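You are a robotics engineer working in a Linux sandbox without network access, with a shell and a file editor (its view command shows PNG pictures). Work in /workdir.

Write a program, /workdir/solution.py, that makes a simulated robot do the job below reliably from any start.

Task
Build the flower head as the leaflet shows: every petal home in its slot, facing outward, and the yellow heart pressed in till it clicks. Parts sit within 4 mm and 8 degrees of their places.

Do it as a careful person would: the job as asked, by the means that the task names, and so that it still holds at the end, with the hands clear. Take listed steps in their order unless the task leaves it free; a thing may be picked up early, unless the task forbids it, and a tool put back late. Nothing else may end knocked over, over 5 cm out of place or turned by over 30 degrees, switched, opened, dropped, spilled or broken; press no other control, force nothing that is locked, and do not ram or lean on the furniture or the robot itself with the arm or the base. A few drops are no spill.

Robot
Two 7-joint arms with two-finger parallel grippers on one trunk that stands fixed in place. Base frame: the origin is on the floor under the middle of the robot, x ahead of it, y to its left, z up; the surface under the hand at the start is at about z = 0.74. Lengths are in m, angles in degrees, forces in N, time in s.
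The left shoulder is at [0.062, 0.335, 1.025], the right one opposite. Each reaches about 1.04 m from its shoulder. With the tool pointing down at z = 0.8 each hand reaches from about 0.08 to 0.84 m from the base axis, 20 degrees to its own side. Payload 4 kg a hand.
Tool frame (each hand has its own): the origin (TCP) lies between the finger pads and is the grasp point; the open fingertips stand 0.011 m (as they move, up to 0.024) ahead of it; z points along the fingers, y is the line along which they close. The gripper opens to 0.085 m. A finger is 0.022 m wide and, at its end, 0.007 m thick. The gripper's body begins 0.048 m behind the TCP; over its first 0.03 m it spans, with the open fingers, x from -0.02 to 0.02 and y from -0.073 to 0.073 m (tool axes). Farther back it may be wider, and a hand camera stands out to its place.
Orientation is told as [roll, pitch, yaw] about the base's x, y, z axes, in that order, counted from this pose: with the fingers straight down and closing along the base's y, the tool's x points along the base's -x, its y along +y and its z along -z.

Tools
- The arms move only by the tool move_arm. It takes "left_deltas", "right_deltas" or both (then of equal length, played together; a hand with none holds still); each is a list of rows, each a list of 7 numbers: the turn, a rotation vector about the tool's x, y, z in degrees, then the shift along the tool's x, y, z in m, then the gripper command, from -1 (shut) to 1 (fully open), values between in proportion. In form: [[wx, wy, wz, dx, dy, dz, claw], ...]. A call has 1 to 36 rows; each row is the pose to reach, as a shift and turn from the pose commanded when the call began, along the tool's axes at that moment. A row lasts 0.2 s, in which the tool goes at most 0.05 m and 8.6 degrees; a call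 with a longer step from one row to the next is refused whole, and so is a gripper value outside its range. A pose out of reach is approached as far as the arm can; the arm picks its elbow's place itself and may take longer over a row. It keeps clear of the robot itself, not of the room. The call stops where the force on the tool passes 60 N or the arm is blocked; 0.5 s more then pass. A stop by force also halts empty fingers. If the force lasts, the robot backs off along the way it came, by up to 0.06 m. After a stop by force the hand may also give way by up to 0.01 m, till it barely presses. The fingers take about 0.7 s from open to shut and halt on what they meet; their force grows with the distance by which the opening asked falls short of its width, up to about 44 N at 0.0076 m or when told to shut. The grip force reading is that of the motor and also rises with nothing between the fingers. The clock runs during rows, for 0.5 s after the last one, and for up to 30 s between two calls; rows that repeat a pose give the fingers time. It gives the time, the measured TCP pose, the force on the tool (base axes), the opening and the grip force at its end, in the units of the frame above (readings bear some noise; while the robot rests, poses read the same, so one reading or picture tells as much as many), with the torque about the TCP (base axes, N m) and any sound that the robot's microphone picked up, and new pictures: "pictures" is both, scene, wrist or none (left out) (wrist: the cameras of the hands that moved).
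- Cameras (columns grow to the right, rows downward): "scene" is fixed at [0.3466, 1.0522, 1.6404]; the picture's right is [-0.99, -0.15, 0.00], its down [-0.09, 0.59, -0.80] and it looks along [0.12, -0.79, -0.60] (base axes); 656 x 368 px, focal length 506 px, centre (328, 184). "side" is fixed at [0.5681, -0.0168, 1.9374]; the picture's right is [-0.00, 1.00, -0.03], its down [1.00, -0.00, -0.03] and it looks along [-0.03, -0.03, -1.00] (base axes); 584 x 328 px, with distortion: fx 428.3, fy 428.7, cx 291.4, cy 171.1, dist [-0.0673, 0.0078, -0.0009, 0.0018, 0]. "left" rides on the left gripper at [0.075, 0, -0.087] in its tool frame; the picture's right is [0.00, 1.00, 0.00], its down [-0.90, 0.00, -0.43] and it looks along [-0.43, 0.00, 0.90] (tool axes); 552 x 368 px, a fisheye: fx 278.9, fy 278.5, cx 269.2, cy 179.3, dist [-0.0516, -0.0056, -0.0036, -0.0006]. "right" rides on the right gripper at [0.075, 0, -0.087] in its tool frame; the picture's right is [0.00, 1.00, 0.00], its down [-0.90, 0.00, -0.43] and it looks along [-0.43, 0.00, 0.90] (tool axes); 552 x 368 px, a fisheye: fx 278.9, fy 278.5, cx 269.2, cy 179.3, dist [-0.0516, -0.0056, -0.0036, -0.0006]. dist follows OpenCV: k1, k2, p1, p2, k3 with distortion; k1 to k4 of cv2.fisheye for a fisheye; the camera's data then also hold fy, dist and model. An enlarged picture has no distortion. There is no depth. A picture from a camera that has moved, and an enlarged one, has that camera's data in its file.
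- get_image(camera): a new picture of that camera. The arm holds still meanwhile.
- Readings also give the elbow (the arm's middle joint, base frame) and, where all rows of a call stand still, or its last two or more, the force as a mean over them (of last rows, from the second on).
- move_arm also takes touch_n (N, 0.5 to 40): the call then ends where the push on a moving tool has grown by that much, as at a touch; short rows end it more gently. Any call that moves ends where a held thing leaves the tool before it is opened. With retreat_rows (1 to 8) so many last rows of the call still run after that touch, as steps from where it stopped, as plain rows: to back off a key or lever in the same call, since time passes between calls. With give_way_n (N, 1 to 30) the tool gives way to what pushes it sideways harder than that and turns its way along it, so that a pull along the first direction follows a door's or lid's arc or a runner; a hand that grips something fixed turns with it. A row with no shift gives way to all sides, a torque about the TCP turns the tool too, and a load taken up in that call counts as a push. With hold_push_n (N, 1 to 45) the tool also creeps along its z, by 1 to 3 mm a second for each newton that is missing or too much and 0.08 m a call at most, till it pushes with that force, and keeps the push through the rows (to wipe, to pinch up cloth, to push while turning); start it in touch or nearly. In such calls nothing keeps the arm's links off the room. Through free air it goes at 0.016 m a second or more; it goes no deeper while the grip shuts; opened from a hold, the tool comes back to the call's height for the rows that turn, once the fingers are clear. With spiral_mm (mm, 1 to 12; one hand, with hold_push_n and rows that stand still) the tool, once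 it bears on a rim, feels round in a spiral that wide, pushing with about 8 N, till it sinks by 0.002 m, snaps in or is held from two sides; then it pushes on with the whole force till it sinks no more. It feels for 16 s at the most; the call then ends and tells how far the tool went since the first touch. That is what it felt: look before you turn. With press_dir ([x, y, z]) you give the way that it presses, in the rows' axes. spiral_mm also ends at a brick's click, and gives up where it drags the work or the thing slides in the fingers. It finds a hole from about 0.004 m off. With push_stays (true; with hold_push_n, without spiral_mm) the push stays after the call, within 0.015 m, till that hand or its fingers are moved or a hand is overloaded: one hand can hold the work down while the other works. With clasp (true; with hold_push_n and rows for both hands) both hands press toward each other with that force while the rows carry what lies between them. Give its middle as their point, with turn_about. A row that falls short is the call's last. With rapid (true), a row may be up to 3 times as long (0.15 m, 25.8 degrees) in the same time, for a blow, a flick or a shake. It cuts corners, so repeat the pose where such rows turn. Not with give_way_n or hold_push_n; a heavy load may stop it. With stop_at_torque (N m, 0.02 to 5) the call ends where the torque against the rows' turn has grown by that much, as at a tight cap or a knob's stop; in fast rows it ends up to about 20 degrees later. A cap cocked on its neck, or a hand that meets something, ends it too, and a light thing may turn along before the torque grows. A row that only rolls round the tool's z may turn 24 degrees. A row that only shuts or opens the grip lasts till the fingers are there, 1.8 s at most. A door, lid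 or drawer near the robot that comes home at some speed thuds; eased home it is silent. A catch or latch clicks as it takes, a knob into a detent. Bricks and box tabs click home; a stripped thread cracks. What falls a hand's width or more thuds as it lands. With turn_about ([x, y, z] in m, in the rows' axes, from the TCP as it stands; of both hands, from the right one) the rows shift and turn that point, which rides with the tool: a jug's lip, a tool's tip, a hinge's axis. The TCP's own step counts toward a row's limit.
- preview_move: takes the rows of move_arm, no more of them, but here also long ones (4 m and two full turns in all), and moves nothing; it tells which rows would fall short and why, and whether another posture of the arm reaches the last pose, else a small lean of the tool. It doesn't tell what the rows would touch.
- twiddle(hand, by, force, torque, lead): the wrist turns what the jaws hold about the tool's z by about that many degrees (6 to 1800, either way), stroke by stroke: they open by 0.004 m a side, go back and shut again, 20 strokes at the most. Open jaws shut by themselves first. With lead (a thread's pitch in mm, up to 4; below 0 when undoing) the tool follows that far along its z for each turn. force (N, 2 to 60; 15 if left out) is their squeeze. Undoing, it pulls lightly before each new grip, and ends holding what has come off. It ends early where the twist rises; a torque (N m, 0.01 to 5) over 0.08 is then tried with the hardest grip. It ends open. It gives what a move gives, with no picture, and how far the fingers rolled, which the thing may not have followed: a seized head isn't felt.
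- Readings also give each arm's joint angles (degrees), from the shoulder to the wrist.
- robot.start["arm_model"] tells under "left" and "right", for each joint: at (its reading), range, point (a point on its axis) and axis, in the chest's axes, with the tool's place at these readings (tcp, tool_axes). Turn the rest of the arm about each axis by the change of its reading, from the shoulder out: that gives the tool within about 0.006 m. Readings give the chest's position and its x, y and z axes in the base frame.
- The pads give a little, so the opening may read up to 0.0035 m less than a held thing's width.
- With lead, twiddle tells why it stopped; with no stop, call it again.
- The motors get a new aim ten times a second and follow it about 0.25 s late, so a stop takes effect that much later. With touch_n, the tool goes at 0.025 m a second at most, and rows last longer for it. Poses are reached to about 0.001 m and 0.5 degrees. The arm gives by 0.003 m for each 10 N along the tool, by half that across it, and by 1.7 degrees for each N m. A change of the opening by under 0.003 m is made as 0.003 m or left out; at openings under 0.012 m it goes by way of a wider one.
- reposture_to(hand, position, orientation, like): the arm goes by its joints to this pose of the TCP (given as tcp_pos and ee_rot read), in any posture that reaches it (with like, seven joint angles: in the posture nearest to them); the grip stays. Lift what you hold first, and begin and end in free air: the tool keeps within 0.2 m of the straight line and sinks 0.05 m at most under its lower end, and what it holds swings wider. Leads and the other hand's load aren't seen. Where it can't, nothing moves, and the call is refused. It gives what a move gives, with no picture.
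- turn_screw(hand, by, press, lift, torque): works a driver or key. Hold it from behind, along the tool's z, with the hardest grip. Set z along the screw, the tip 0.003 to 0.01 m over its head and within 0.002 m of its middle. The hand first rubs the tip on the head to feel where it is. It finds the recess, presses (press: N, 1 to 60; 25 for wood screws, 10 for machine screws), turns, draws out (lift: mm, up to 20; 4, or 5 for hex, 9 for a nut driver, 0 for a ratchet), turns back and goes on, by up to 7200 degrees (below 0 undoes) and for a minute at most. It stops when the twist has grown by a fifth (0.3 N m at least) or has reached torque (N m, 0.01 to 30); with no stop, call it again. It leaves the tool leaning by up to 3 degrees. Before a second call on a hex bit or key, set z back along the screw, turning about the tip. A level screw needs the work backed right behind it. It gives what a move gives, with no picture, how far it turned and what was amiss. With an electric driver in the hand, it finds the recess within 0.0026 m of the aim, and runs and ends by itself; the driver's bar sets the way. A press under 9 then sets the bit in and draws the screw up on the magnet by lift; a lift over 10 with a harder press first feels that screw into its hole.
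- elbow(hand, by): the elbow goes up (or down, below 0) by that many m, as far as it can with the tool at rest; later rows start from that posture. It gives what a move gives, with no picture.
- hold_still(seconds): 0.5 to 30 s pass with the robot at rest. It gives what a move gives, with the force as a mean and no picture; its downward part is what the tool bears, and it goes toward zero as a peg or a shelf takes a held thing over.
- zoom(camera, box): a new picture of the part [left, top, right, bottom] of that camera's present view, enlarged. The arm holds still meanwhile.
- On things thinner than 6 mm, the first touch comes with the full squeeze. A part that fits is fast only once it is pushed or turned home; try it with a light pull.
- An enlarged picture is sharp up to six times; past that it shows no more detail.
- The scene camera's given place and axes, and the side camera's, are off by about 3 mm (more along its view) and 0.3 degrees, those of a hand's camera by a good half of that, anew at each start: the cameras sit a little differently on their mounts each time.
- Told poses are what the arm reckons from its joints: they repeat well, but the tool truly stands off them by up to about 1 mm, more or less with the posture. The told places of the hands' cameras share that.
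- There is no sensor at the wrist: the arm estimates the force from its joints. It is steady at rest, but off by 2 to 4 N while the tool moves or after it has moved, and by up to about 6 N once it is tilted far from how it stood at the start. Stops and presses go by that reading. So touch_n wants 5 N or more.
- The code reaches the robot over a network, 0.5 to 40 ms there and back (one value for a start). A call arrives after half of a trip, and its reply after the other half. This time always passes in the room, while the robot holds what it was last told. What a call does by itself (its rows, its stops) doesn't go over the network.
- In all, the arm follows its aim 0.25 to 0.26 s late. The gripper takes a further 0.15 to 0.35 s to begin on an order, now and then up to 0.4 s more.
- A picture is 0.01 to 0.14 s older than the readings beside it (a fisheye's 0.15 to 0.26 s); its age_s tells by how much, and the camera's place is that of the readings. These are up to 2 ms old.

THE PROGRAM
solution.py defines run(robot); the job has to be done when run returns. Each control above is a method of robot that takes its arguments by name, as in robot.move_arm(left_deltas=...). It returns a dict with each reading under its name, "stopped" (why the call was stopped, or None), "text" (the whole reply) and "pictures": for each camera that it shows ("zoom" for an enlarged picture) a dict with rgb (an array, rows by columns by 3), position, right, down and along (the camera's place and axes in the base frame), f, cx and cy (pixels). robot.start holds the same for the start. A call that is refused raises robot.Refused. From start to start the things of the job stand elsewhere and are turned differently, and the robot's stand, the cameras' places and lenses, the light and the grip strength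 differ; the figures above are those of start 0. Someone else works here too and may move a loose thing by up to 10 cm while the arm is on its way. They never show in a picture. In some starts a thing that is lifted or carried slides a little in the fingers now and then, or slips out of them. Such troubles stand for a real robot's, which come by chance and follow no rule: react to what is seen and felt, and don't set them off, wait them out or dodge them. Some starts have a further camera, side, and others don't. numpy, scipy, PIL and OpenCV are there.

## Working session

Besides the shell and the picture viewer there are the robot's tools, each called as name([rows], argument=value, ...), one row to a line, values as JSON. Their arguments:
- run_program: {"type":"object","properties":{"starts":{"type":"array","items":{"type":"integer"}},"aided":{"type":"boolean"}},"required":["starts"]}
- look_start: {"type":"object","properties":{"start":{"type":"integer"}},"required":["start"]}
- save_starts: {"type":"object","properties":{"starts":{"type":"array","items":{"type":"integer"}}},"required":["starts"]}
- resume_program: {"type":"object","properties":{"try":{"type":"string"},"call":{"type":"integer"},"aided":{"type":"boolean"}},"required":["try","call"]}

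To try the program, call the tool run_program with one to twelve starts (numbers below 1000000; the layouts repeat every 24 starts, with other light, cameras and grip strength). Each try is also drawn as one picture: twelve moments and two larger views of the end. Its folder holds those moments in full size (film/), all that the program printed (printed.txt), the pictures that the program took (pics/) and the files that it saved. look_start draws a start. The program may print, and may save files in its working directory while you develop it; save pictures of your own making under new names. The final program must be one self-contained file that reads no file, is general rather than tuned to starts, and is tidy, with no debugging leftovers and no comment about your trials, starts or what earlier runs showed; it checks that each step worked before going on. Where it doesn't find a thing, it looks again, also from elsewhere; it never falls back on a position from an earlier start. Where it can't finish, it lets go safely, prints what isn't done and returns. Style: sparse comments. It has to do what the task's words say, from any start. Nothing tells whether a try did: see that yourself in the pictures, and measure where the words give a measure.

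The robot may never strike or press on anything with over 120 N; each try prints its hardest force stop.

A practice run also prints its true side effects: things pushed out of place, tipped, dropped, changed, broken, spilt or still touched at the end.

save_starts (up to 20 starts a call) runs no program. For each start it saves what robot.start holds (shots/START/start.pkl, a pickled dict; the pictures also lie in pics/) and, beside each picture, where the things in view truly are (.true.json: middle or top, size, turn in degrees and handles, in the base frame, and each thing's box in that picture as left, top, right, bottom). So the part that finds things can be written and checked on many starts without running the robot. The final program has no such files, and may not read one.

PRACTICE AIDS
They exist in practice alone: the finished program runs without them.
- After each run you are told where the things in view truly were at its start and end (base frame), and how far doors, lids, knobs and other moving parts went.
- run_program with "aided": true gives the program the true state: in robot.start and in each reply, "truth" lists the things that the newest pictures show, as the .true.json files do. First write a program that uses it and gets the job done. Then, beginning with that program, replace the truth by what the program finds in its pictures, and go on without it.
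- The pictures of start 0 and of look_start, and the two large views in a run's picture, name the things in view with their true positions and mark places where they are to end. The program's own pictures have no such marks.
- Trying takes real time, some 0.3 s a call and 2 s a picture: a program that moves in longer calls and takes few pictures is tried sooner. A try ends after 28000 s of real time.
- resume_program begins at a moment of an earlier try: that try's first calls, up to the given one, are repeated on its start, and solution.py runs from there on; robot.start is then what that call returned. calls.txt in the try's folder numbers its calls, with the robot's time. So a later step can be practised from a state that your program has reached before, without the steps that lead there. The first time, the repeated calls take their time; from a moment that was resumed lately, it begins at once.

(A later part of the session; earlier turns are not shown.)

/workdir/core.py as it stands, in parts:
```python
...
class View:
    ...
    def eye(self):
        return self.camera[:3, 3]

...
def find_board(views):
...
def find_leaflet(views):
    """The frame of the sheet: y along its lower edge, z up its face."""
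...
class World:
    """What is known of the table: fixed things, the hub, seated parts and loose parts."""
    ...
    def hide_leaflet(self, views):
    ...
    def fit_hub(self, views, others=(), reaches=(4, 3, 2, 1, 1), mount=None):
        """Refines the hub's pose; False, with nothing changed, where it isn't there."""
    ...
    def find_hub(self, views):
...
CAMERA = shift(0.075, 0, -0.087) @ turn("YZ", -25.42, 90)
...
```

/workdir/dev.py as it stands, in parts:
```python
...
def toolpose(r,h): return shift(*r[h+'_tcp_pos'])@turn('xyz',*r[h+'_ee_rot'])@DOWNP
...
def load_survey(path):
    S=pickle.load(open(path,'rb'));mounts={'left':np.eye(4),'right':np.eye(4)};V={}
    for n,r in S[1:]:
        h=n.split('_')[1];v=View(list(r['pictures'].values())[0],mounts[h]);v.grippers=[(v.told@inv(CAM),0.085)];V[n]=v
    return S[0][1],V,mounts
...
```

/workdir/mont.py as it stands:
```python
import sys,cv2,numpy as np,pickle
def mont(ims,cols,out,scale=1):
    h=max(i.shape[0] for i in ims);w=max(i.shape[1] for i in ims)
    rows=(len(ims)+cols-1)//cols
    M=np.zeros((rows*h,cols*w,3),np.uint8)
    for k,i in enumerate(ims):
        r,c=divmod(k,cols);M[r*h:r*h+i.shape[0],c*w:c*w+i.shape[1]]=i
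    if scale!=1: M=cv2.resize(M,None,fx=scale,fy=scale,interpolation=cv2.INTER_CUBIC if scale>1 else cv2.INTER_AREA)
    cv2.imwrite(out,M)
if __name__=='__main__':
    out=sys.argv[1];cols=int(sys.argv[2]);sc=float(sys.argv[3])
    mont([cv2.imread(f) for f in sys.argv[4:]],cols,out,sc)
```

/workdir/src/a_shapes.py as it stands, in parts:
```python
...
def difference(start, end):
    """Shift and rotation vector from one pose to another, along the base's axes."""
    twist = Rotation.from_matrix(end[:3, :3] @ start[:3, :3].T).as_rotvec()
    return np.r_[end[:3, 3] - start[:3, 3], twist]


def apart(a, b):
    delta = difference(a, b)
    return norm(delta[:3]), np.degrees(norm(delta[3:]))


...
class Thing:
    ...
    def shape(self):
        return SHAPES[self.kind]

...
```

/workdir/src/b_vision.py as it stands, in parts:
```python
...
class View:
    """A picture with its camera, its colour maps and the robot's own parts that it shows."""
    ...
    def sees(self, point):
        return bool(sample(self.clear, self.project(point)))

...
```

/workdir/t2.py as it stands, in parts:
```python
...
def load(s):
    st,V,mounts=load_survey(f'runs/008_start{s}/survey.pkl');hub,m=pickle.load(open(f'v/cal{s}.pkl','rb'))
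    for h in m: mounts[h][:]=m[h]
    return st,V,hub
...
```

View /workdir/v/a.png

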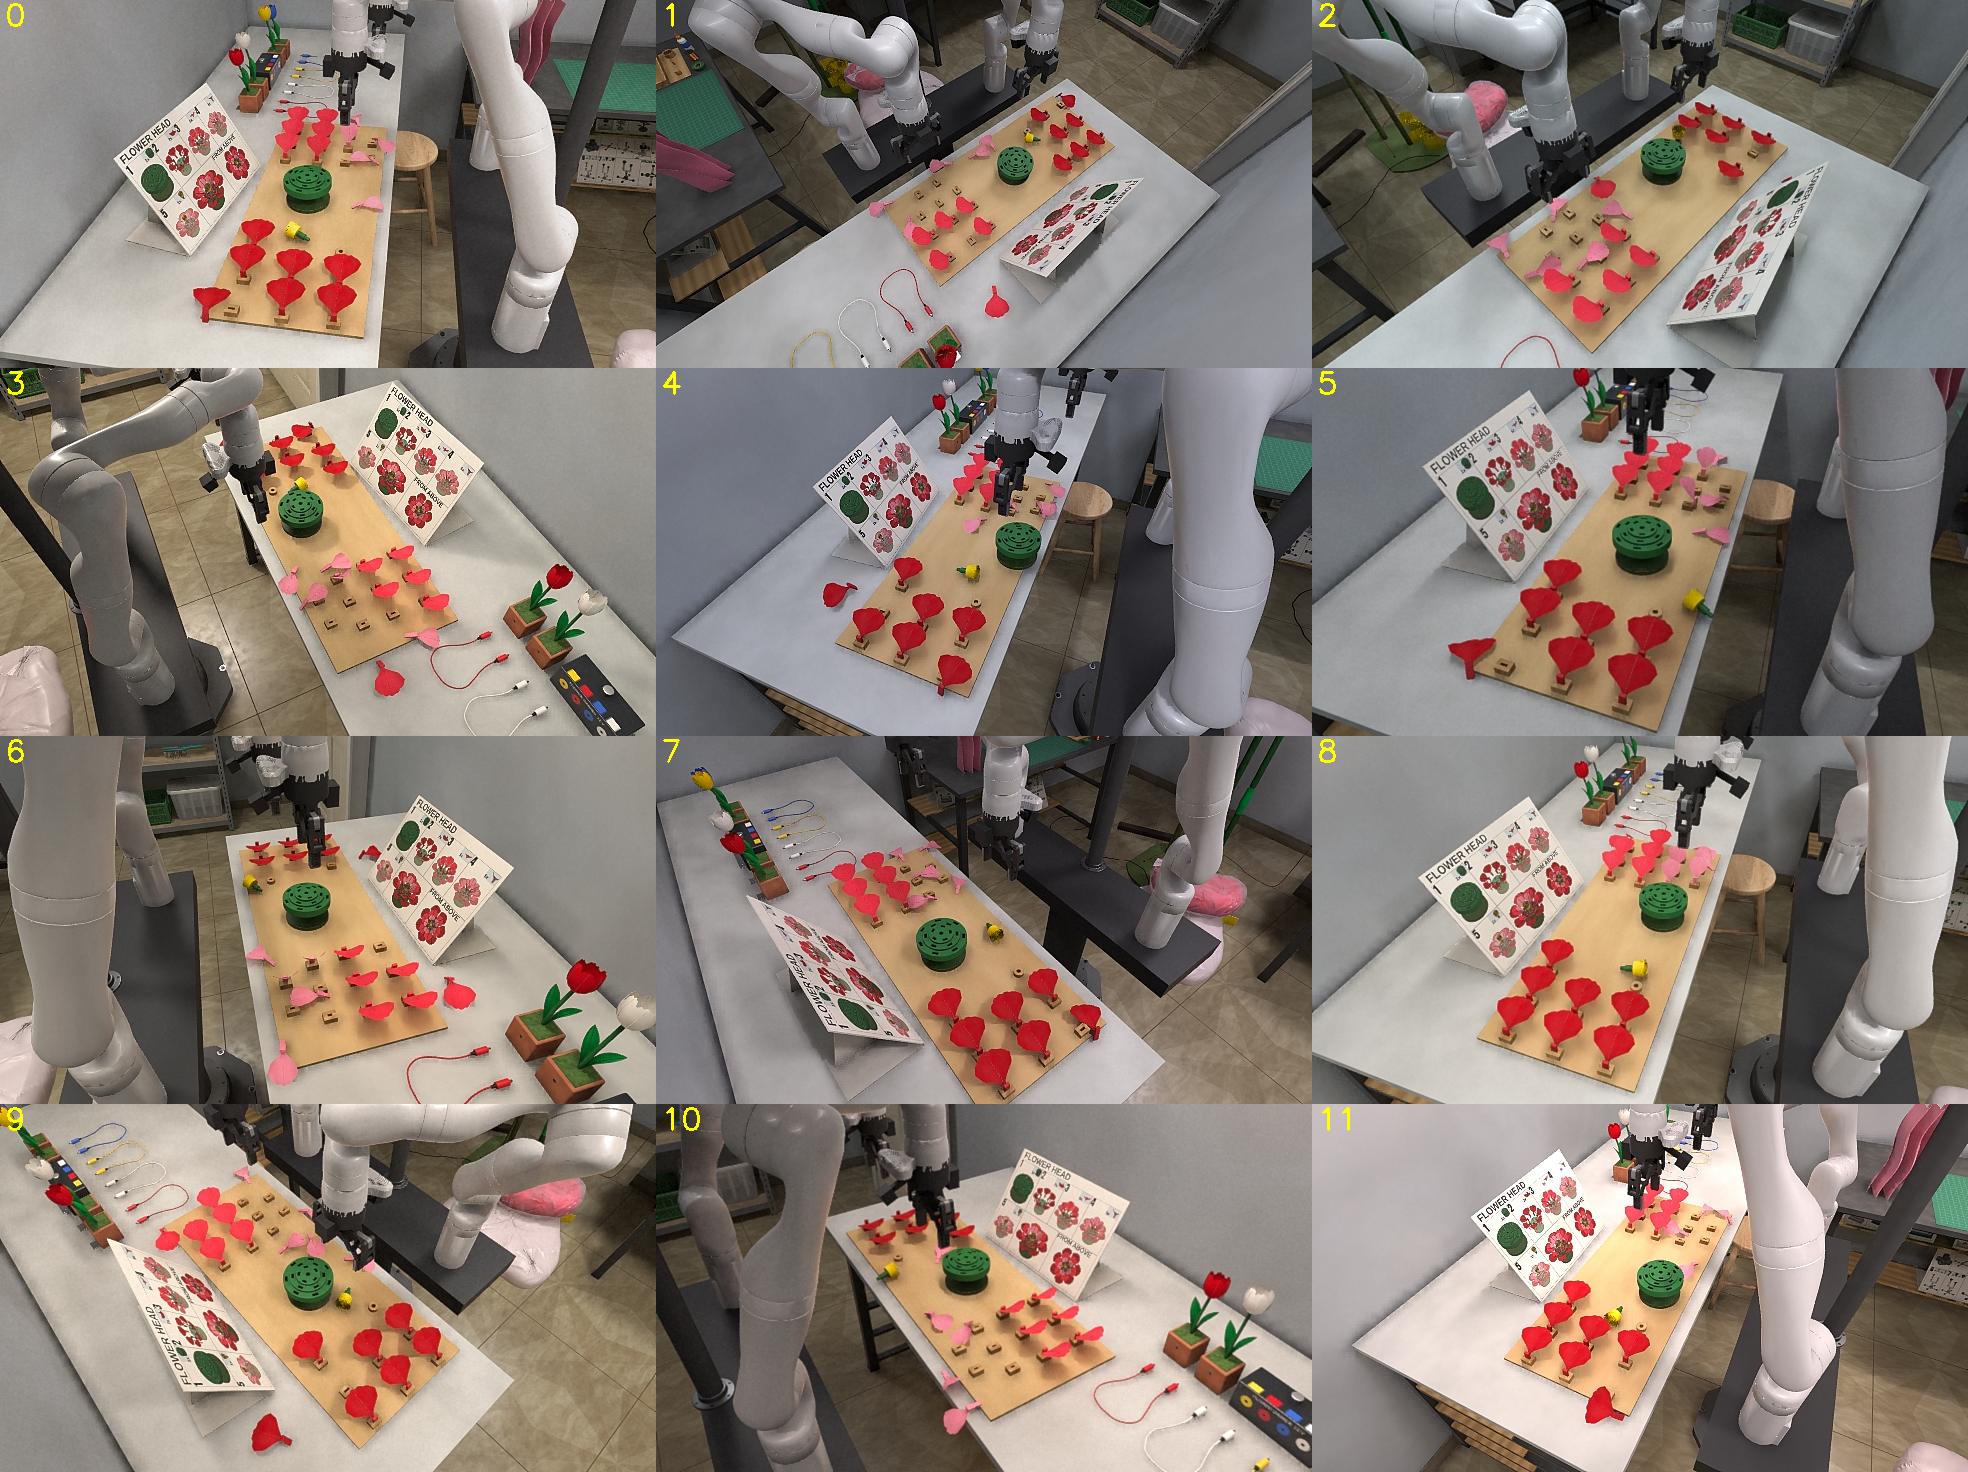

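```bash
cd /workdir && for r in 005 006 007; do echo == $r; ls runs/${r}_start0 | tr '\n' ' '; echo; done; cat runs/007_start0/solution.py | head -80; cat runs/007_start0/printed.txt | head -60
```

```text
== 005
calls.txt done_z.pkl done_z.png film film.png g_open.pkl g_open.png g_side.pkl g_side.png g_side2.pkl g_side2.png held.pkl held.png held_z.pkl held_z.png in_z.pkl in_z.png over.pkl over.png over_z.pkl over_z.png pics pre.pkl pre.png pre_z.pkl pre_z.png printed.txt solution.py 
== 006
calls.txt film film.png pics printed.txt solution.py 
== 007
calls.txt film film.png medl_150.pkl medl_150.png medl_180.pkl medl_180.png medl_210.pkl medl_210.png medl_240.pkl medl_240.png medl_30.pkl medl_30.png medl_60.pkl medl_60.png medl_90.pkl medl_90.png medl_top.pkl medl_top.png pics printed.txt solution.py 
import sys; sys.path.insert(0,'/workdir')
from lib0 import *
def run(robot):
    b=B(robot)
    P,R=np.array([0.5794,-0.2285,0.7654]),Rot.from_euler('ZYX',[-90,3,0],degrees=True).as_matrix()
    b.repo('left',[0.3,0.55,1.05],R0)
    Rt=R@R0;p=P+R@[0,0,0.010]+Rt@[0.006,0,-0.0235]
    b.repo('right',p+[0,0,0.15],Rt);b.go('right',p+[0,0,.06],Rt,g=-0.3);b.go('right',p,Rt,step=0.02);b.go('right',p,Rt,g=-1);b.go('right',p+[0,0,.15],Rt)
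    P,R=np.array([0.45,0.06,0.749+0.0165]),Rot.from_euler('ZYX',[-90,30,0],degrees=True).as_matrix()
    Rt=R@R0;p=P+R@[0,0,0.010]+Rt@[0.006,0,-0.0235]
    b.repo('right',p+[0,0,0.2],Rt);b.go('right',p+[0,0,.03],Rt);b.go('right',p,Rt,step=0.005,touch_n=6);b.go('right',p,Rt,g=-0.3);b.go('right',p-Rt[:,2]*.05,Rt);b.go('right',p+[0,0,.2],Rt,g=1)
    b.repo('right',[0.3,-0.55,1.05],R0)
    t=[0.45,0.025,0.765]
    b.view('left',t,0,0.01,0.22,f'medl_top',0.13,zmin=0.85)
    for az in range(30,360,30): b.view('left',t,az,45 if az%60 else 55,0.26,f'medl_{az}',0.12,zmin=0.85)
    import builtins
no view medl_120
no view medl_270
no view medl_300
no view medl_330
```

```bash
cd /workdir/runs/005_start0 && python3 ../../mont.py ../../v/a.png 3 1 pre_z.png held_z.png over_z.png in_z.png done_z.png over.png; cat printed.txt | head -40; cat solution.py
```

```text
repo [  28.   20.   93.  103.  -21.   79. -111.] 2.1746254782981973 [33.0, 19.1, 98.7, 104.4, -19.4, 79.1, -110.1] [ 0.   0.  -0.3] 13.2 None
repo [ 26.  20.  40. 107. -12.  58. -72.] 1.4592536454635665 [27.4, 18.7, 41.5, 108.2, -11.7, 57.4, -71.4] [-0.2  0.1  0.2] 24.6 None
pre 26.7 [0.4407, 0.3718, 0.8564] [-0.3, 2.6, -89.4] [-1.5, 1.6, -1.7] 0.0851 0.1 None []
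pre2 28.3 [0.4406, 0.3717, 0.8565] [0.2, 2.7, -89.3] [-1.4, 2.5, -0.9] 0.0296 0.0 None []
at 29.5 [0.4404, 0.3716, 0.7973] [-0.4, 2.7, -89.9] [-2.7, -0.5, -0.1] 0.0296 0.1 None []
closed 30.7 [0.4411, 0.3729, 0.7972] [0.2, 2.9, -89.8] [-2.8, 1.8, -0.8] 0.0129 43.9 None []
lifted 32.0 [0.4407, 0.3714, 0.9462] [0.2, 2.3, -89.4] [-1.0, 0.1, -1.8] 0.0129 43.6 None []
repo [32. 47.  0. 48.  0. 85. 71.] 0.7133197764757717 [30.9, 46.9, -2.1, 48.4, 1.4, 84.8, 70.3] [-0.2 -0.4 -0.5] 40.0 None
repo [-18.  35.   0.  91. -68.  91. -21.] 0.4935 [-17.8, 35.2, 0.5, 90.8, -68.5, 91.1, -20.6] [-0.   0.2  0.3] 45.2 None
g_side [-17.8, 35.2, 0.5, 90.8, -68.5, 91.1, -20.6] [-0.1  0.1  0.1]
repo [ 84.  20.   0. 139. 102.  72.  93.] 4.400645240173843 [82.2, 20.0, -2.4, 138.5, 102.2, 72.8, 93.2] [-0.6  0.3 -0.3] 56.3 None
g_side2 [81.7, 19.1, -2.3, 138.7, 102.8, 71.7, 93.8] [ 0.6 -0.5  0.7]
over 61.1 [0.5865, 0.0032, 0.8774] [-0.1, -0.2, 77.3] [-0.4, 0.7, -0.9] 0.0129 44.3 None []
in 63.0 [0.5855, 0.0015, 0.8558] [-0.2, 0.0, 76.8] [-0.5, -1.1, 0.8] 0.0129 43.8 None []
[0.58621613 0.00254611 0.8555    ]
in2 64.1 [0.5859, 0.0017, 0.8557] [0.2, 0.4, 77.2] [-2.6, -1.6, 5.5] 0.0129 43.8 None []
open 66.1 [0.5859, 0.0017, 0.8557] [0.2, 0.3, 77.2] [-1.1, 1.1, -0.8] 0.0215 0.0 None []
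up 67.0 [0.587, 0.0036, 0.9112] [0.2, 0.3, 77.2] [-1.8, -1.0, -0.6] 0.0215 0.1 None []
repo [-18.  35.   0.  91. -68.  91. -21.] 0.841773260366659 [-18.4, 35.4, -0.2, 90.4, -68.0, 91.0, -20.9] [ 0.6 -0.3 -0.2] 78.5 None
g_open [-18.3, 35.3, -0.3, 90.6, -68.0, 90.9, -20.9] [-0.5  0.1  0.2]
import sys; sys.path.insert(0,'/workdir')
from lib0 import *
def T(p,ypr): return np.array(p),Rot.from_euler('ZYX',ypr,degrees=True).as_matrix()
def grasp(P,R,alpha,xo,tip):
    Rt=R@Rot.from_euler('y',-alpha,degrees=True).as_matrix()@R0
    return P+R@[0,0,tip]+Rt@[xo,0,-0.0235],Rt
def claw(w): return w/0.085*2-1
def run(robot):
    b=B(robot)
    def show(n,h='left'):
        L=b.last;print(n,L['time_s'],L[h+'_tcp_pos'],L[h+'_ee_rot'],L[h+'_ft_force'],L[h+'_grip_width'],L[h+'_gripper_force'],L['stopped'],[l for l in L['text'].split('\n') if not l.startswith(('left','right','chest','time'))])
    def shot(h,name,box):
        r=robot.zoom(camera=h,box=box);pic=r['pictures']['zoom'];pic['tcp']=b.pose(h);pic['hand']=h;pic['both']={k:v for k,v in b.last.items() if k not in('pictures','text')};b.save(name,pic)
    def side(name,t,az=270,tilt=80,size=0.2):
        b.view('right',t,az,tilt,0.3,name,size,zmin=0.86)
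    b.repo('right',[0.3,-0.55,1.05],R0)
    P,R=T([0.44078,0.36909,0.7651],[-89.6,2.6,0])
    p,Rt=grasp(P,R,0,0.004,0.008)
    b.repo('left',p+[0,0,0.15],Rt)
    b.go('left',p+[0,0,0.06],Rt,g=1);b.last=robot.hold_still(seconds=.5);show('pre');b.img('left','pre');shot('left','pre_z',[120,20,420,320])
    b.go('left',p+[0,0,0.06],Rt,g=claw(0.03));show('pre2')
    b.go('left',p,Rt,step=0.02);show('at')
    b.go('left',p,Rt,g=-1);show('closed')
    b.go('left',p+[0,0,0.15],Rt);show('lifted');b.img('left','held');shot('left','held_z',[140,60,400,320])
    hub=np.array([0.5742,-0.0501,0.824]);a=np.pi+5*2*np.pi/7
    S,Rs=T(hub+0.058*np.array([np.cos(a),np.sin(a),0]),[np.degrees(a),0,0])
    p,Rt=grasp(S,Rs,0,0.004,0.008)
    b.repo('left',p+[0,0,0.12],Rt)
    side('g_side',p+[0,0,0.15],size=0.26);side('g_side2',p+[0,0,0.15],az=200,size=0.26)
    b.go('right',b.pose('right')[0]+[0,-.05,.05],b.pose('right')[1])
    b.go('left',p+[0,0,0.022],Rt);b.last=robot.hold_still(seconds=.5);show('over');b.img('left','over');shot('left','over_z',[100,0,440,340])
    b.go('left',p,Rt,step=0.004,touch_n=8);show('in');print(p)
    b.go('left',p-[0,0,.004],Rt,step=0.002,touch_n=15);show('in2');shot('left','in_z',[100,0,440,340])
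    p,Rt=b.pose('left')
    b.go('left',p,Rt,g=claw(0.022));show('open')
    b.go('left',p+[0,0,.06],Rt);show('up');b.go('left',p+[0,0,.06],Rt,g=1);shot('left','done_z',[100,0,440,340])
    b.go('left',p+[0,0,.12],Rt);side('g_open',p+[0,0,0.15],az=270,size=0.26)
```

View /workdir/v/a.png

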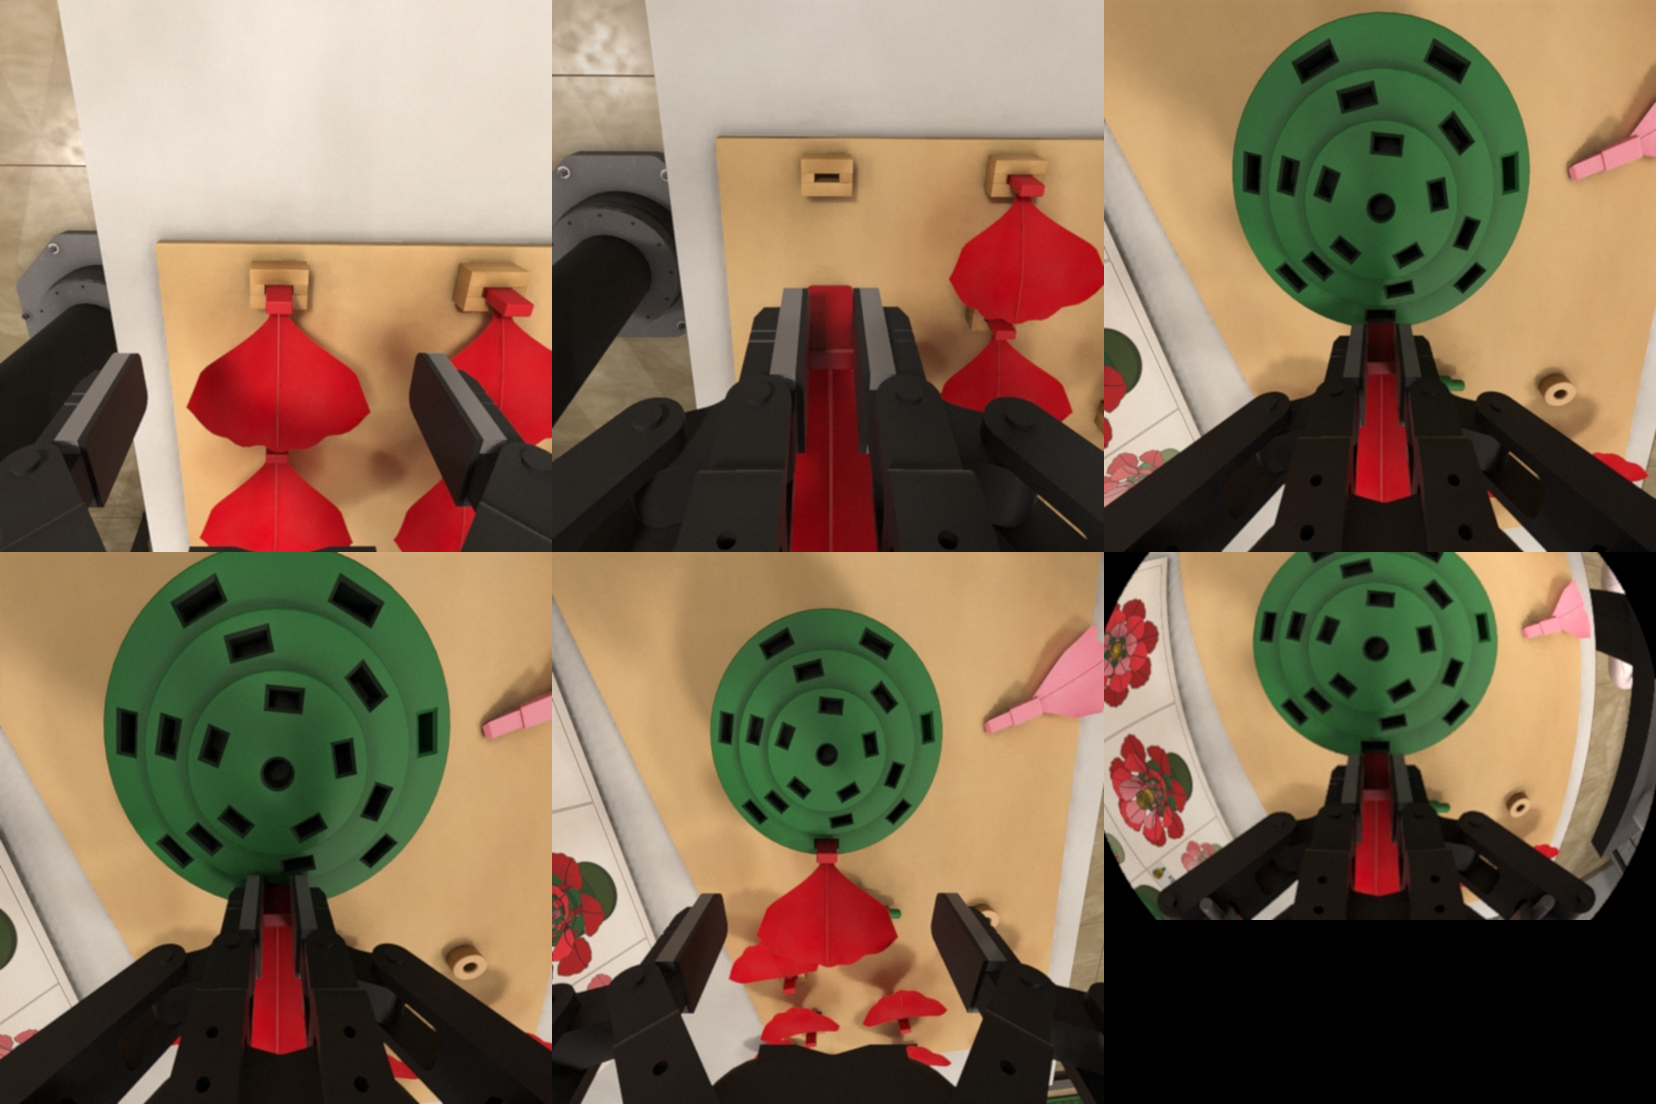

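```bash
cd /workdir && df -h . | tail -1; free -g | head -2; python3 - <<'E'
from dev import *
for s in range(12):
    st=pickle.load(open(f'shots/{s}/start.pkl','rb'))
    o=[]
    for h in('left','right'):
        p=st['pictures'][h];v=View(p,np.eye(4))
        o.append((np.round(apart(inv(toolpose(st,h))@v.told,CAMERA),4).tolist(),p['rgb'].shape[:2],p.get('model'),round(p['f']),st[h+'_tcp_pos'],st[h+'_ee_rot']))
    print(s,o,st['chest position'])
S=pickle.load(open('runs/008_start0/survey.pkl','rb'))
print(S[0][1].keys())
for n,r in S[1:]:
    if n.startswith('hub_left'):
        p=r['pictures']['zoom'];print(n,{k:np.round(v,3) for k,v in p.items() if k!='rgb'},r.keys())
E
```

```text
/dev/vda        252G  1.7G   80G   3% /
               total        used        free      shared  buff/cache   available
Mem:               3           0           3           0           0           3
0 [([0.0002, 0.0822], (368, 552), 'fisheye', 279, [0.4553, 0.063, 1.1049], [0.0, 0.0, 0.0]), ([0.001, 0.0958], (368, 552), 'fisheye', 279, [0.4173, -0.3484, 1.0745], [0.0, 0.0, 0.0])] [0.0001, -0.0001, 1.0247]
1 [([0.0008, 0.1509], (368, 552), 'fisheye', 279, [0.4386, 0.1384, 1.1344], [-0.1, -0.1, 0.0]), ([0.0011, 0.1141], (368, 552), 'fisheye', 279, [0.4019, -0.2224, 1.1082], [0.0, -0.1, 0.0])] [-0.0, -0.0001, 1.025]
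2 [([0.0005, 0.1735], (368, 552), 'fisheye', 279, [0.4437, 0.1211, 1.0385], [-0.1, -0.1, 0.2]), ([0.0014, 0.1636], (368, 552), 'fisheye', 279, [0.4534, -0.2999, 1.0352], [-0.1, 0.0, 0.0])] [0.0001, 0.0, 1.0248]
3 [([0.001, 0.0587], (368, 552), 'fisheye', 279, [0.4313, 0.1582, 1.109], [0.0, 0.0, 0.0]), ([0.0015, 0.1351], (368, 552), 'fisheye', 279, [0.4089, -0.2112, 1.1318], [0.1, -0.1, 0.0])] [0.0001, -0.0, 1.0248]
4 [([0.0004, 0.1472], (368, 552), 'fisheye', 279, [0.4482, 0.1038, 1.0863], [0.0, 0.0, 0.1]), ([0.0011, 0.1531], (368, 552), 'fisheye', 279, [0.4169, -0.3493, 1.0983], [0.1, -0.2, -0.2])] [-0.0001, -0.0, 1.0247]
5 [([0.0006, 0.0849], (368, 552), 'fisheye', 279, [0.435, 0.1492, 1.11], [0.0, 0.0, 0.0]), ([0.0011, 0.0676], (368, 552), 'fisheye', 279, [0.4351, -0.3258, 1.1047], [0.1, -0.1, 0.0])] [0.0002, -0.0, 1.0249]
6 [([0.0005, 0.098], (368, 552), 'fisheye', 279, [0.4244, 0.1752, 1.0708], [0.0, 0.0, 0.0]), ([0.0014, 0.0883], (368, 552), 'fisheye', 279, [0.4451, -0.1162, 1.1021], [0.0, 0.0, 0.0])] [-0.0002, -0.0, 1.0247]
7 [([0.0008, 0.0616], (368, 552), 'fisheye', 279, [0.4502, 0.0941, 1.0359], [0.0, 0.0, 0.0]), ([0.0017, 0.1219], (368, 552), 'fisheye', 279, [0.4361, -0.324, 1.0776], [0.0, -0.1, 0.1])] [-0.0, 0.0001, 1.0247]
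8 [([0.0003, 0.096], (368, 552), 'fisheye', 279, [0.4397, 0.1358, 1.1168], [0.0, 0.0, 0.1]), ([0.0016, 0.04], (368, 552), 'fisheye', 279, [0.4722, -0.2687, 1.0616], [0.0, -0.1, 0.0])] [0.0, -0.0001, 1.0247]
9 [([0.0006, 0.1005], (368, 552), 'fisheye', 279, [0.4655, 0.2808, 1.0698], [0.0, -0.1, 0.1]), ([0.0008, 0.0806], (368, 552), 'fisheye', 279, [0.4544, -0.0732, 1.0958], [0.0, 0.0, 0.0])] [0.0, -0.0001, 1.0247]
10 [([0.0006, 0.1045], (368, 552), 'fisheye', 279, [0.4829, 0.2485, 1.0562], [0.1, 0.0, 0.0]), ([0.0012, 0.0914], (368, 552), 'fisheye', 279, [0.4124, -0.2045, 1.1253], [0.2, -0.1, 0.1])] [-0.0, -0.0001, 1.0248]
11 [([0.0007, 0.0918], (368, 552), 'fisheye', 279, [0.4511, 0.0879, 1.0882], [0.0, 0.0, 0.1]), ([0.0011, 0.1309], (368, 552), 'fisheye', 279, [0.4157, -0.1967, 1.1145], [0.0, 0.0, 0.0])] [-0.0001, -0.0001, 1.0248]
dict_keys(['stopped', 'text', 'time_s', 'left_tcp_pos', 'left_ee_rot', 'left_ft_force', 'left_torque', 'left_grip_width', 'left_gripper_force', 'left_joint angles', 'left_elbow', 'right_tcp_pos', 'right_ee_rot', 'right_ft_force', 'right_torque', 'right_grip_width', 'right_gripper_force', 'right_joint angles', 'right_elbow', 'chest position', 'chest axes', 'truth', 'pictures', 'arm_model'])
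hub_left_0 {'position': array([ 0.513, -0.049,  1.062]), 'right': array([ 0.003,  1.   , -0.004]), 'down': array([ 0.904, -0.001,  0.429]), 'along': array([ 0.429, -0.005, -0.904]), 'f': np.float64(680.9), 'cx': np.float64(275.8), 'cy': np.float64(430.9), 'age_s': np.float64(0.225)} dict_keys(['stopped', 'text', '2.44 times; it has an f, cx and cy of its own', 'truth', 'pictures'])
hub_left_1 {'position': array([0.575, 0.136, 1.053]), 'right': array([1.   , 0.   , 0.003]), 'down': array([-0.002, -0.636,  0.772]), 'along': array([ 0.002, -0.772, -0.636]), 'f': np.float64(680.9), 'cx': np.float64(278.5), 'cy': np.float64(431.9), 'age_s': np.float64(0.222)} dict_keys(['stopped', 'text', '2.44 times; it has an f, cx and cy of its own', 'truth', 'pictures'])
hub_left_2 {'position': array([ 0.636, -0.039,  1.062]), 'right': array([ 0.172, -0.985, -0.001]), 'down': array([-0.889, -0.156,  0.431]), 'along': array([-0.424, -0.073, -0.902]), 'f': np.float64(681.7), 'cx': np.float64(277.5), 'cy': np.float64(429.9), 'age_s': np.float64(0.201)} dict_keys(['stopped', 'text', '2.44 times; it has an f, cx and cy of its own', 'truth', 'pictures'])
hub_left_3 {'position': array([ 0.555, -0.157,  1.066]), 'right': array([-0.984,  0.177, -0.002]), 'down': array([0.144, 0.803, 0.578]), 'along': array([ 0.104,  0.569, -0.816]), 'f': np.float64(681.7), 'cx': np.float64(275.8), 'cy': np.float64(430.9), 'age_s': np.float64(0.208)} dict_keys(['stopped', 'text', '2.44 times; it has an f, cx and cy of its own', 'truth', 'pictures'])
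```

```bash
cd /workdir && python3 - <<'E'
from dev import *
for s in range(3):
    st,V,mounts=load_survey(f'runs/008_start{s}/survey.pkl');vs=[v for n,v in V.items() if n[0]=='s']
    w=World();w.board=find_board(vs);w.leaflet=find_leaflet(vs);w.hide_leaflet(vs);w.find_hub(vs)
    for h in mounts:
        w.fit_hub([v for n,v in V.items() if h in n and v.sees(w.hub.middle)],mount=mounts[h])
        told=inv(toolpose(st,h))@View(st['pictures'][h],np.eye(4)).told
        k=[1000]*3+[57.3]*3
        print(s,h,'mount',difference(np.eye(4),mounts[h])*k,'told->nominal',difference(np.eye(4),inv(told)@CAMERA)*k)
E
```

```text
0 left mount [-0.91   0.865  0.314 -0.053 -0.05   0.017] told->nominal [ 0.1    0.004  0.224  0.002 -0.025 -0.078]
0 right mount [ 0.67   0.152 -0.18   0.067  0.067 -0.015] told->nominal [-0.101 -0.52   0.86   0.017 -0.021 -0.092]
1 left mount [ 1.092  2.214 -0.    -0.027 -0.04   0.014] told->nominal [ 0.051  0.531  0.622  0.112 -0.101  0.003]
1 right mount [-0.406 -0.552  0.799  0.099 -0.115 -0.045] told->nominal [-0.102 -0.534  0.998  0.017 -0.112  0.013]
2 left mount [ 0.417  0.375  1.141  0.202 -0.067  0.019] told->nominal [ 0.389  0.254  0.046  0.125 -0.083 -0.087]
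2 right mount [ 0.087 -1.758 -0.809  0.042 -0.061 -0.076] told->nominal [-0.548 -0.066  1.299  0.135 -0.067 -0.062]
```

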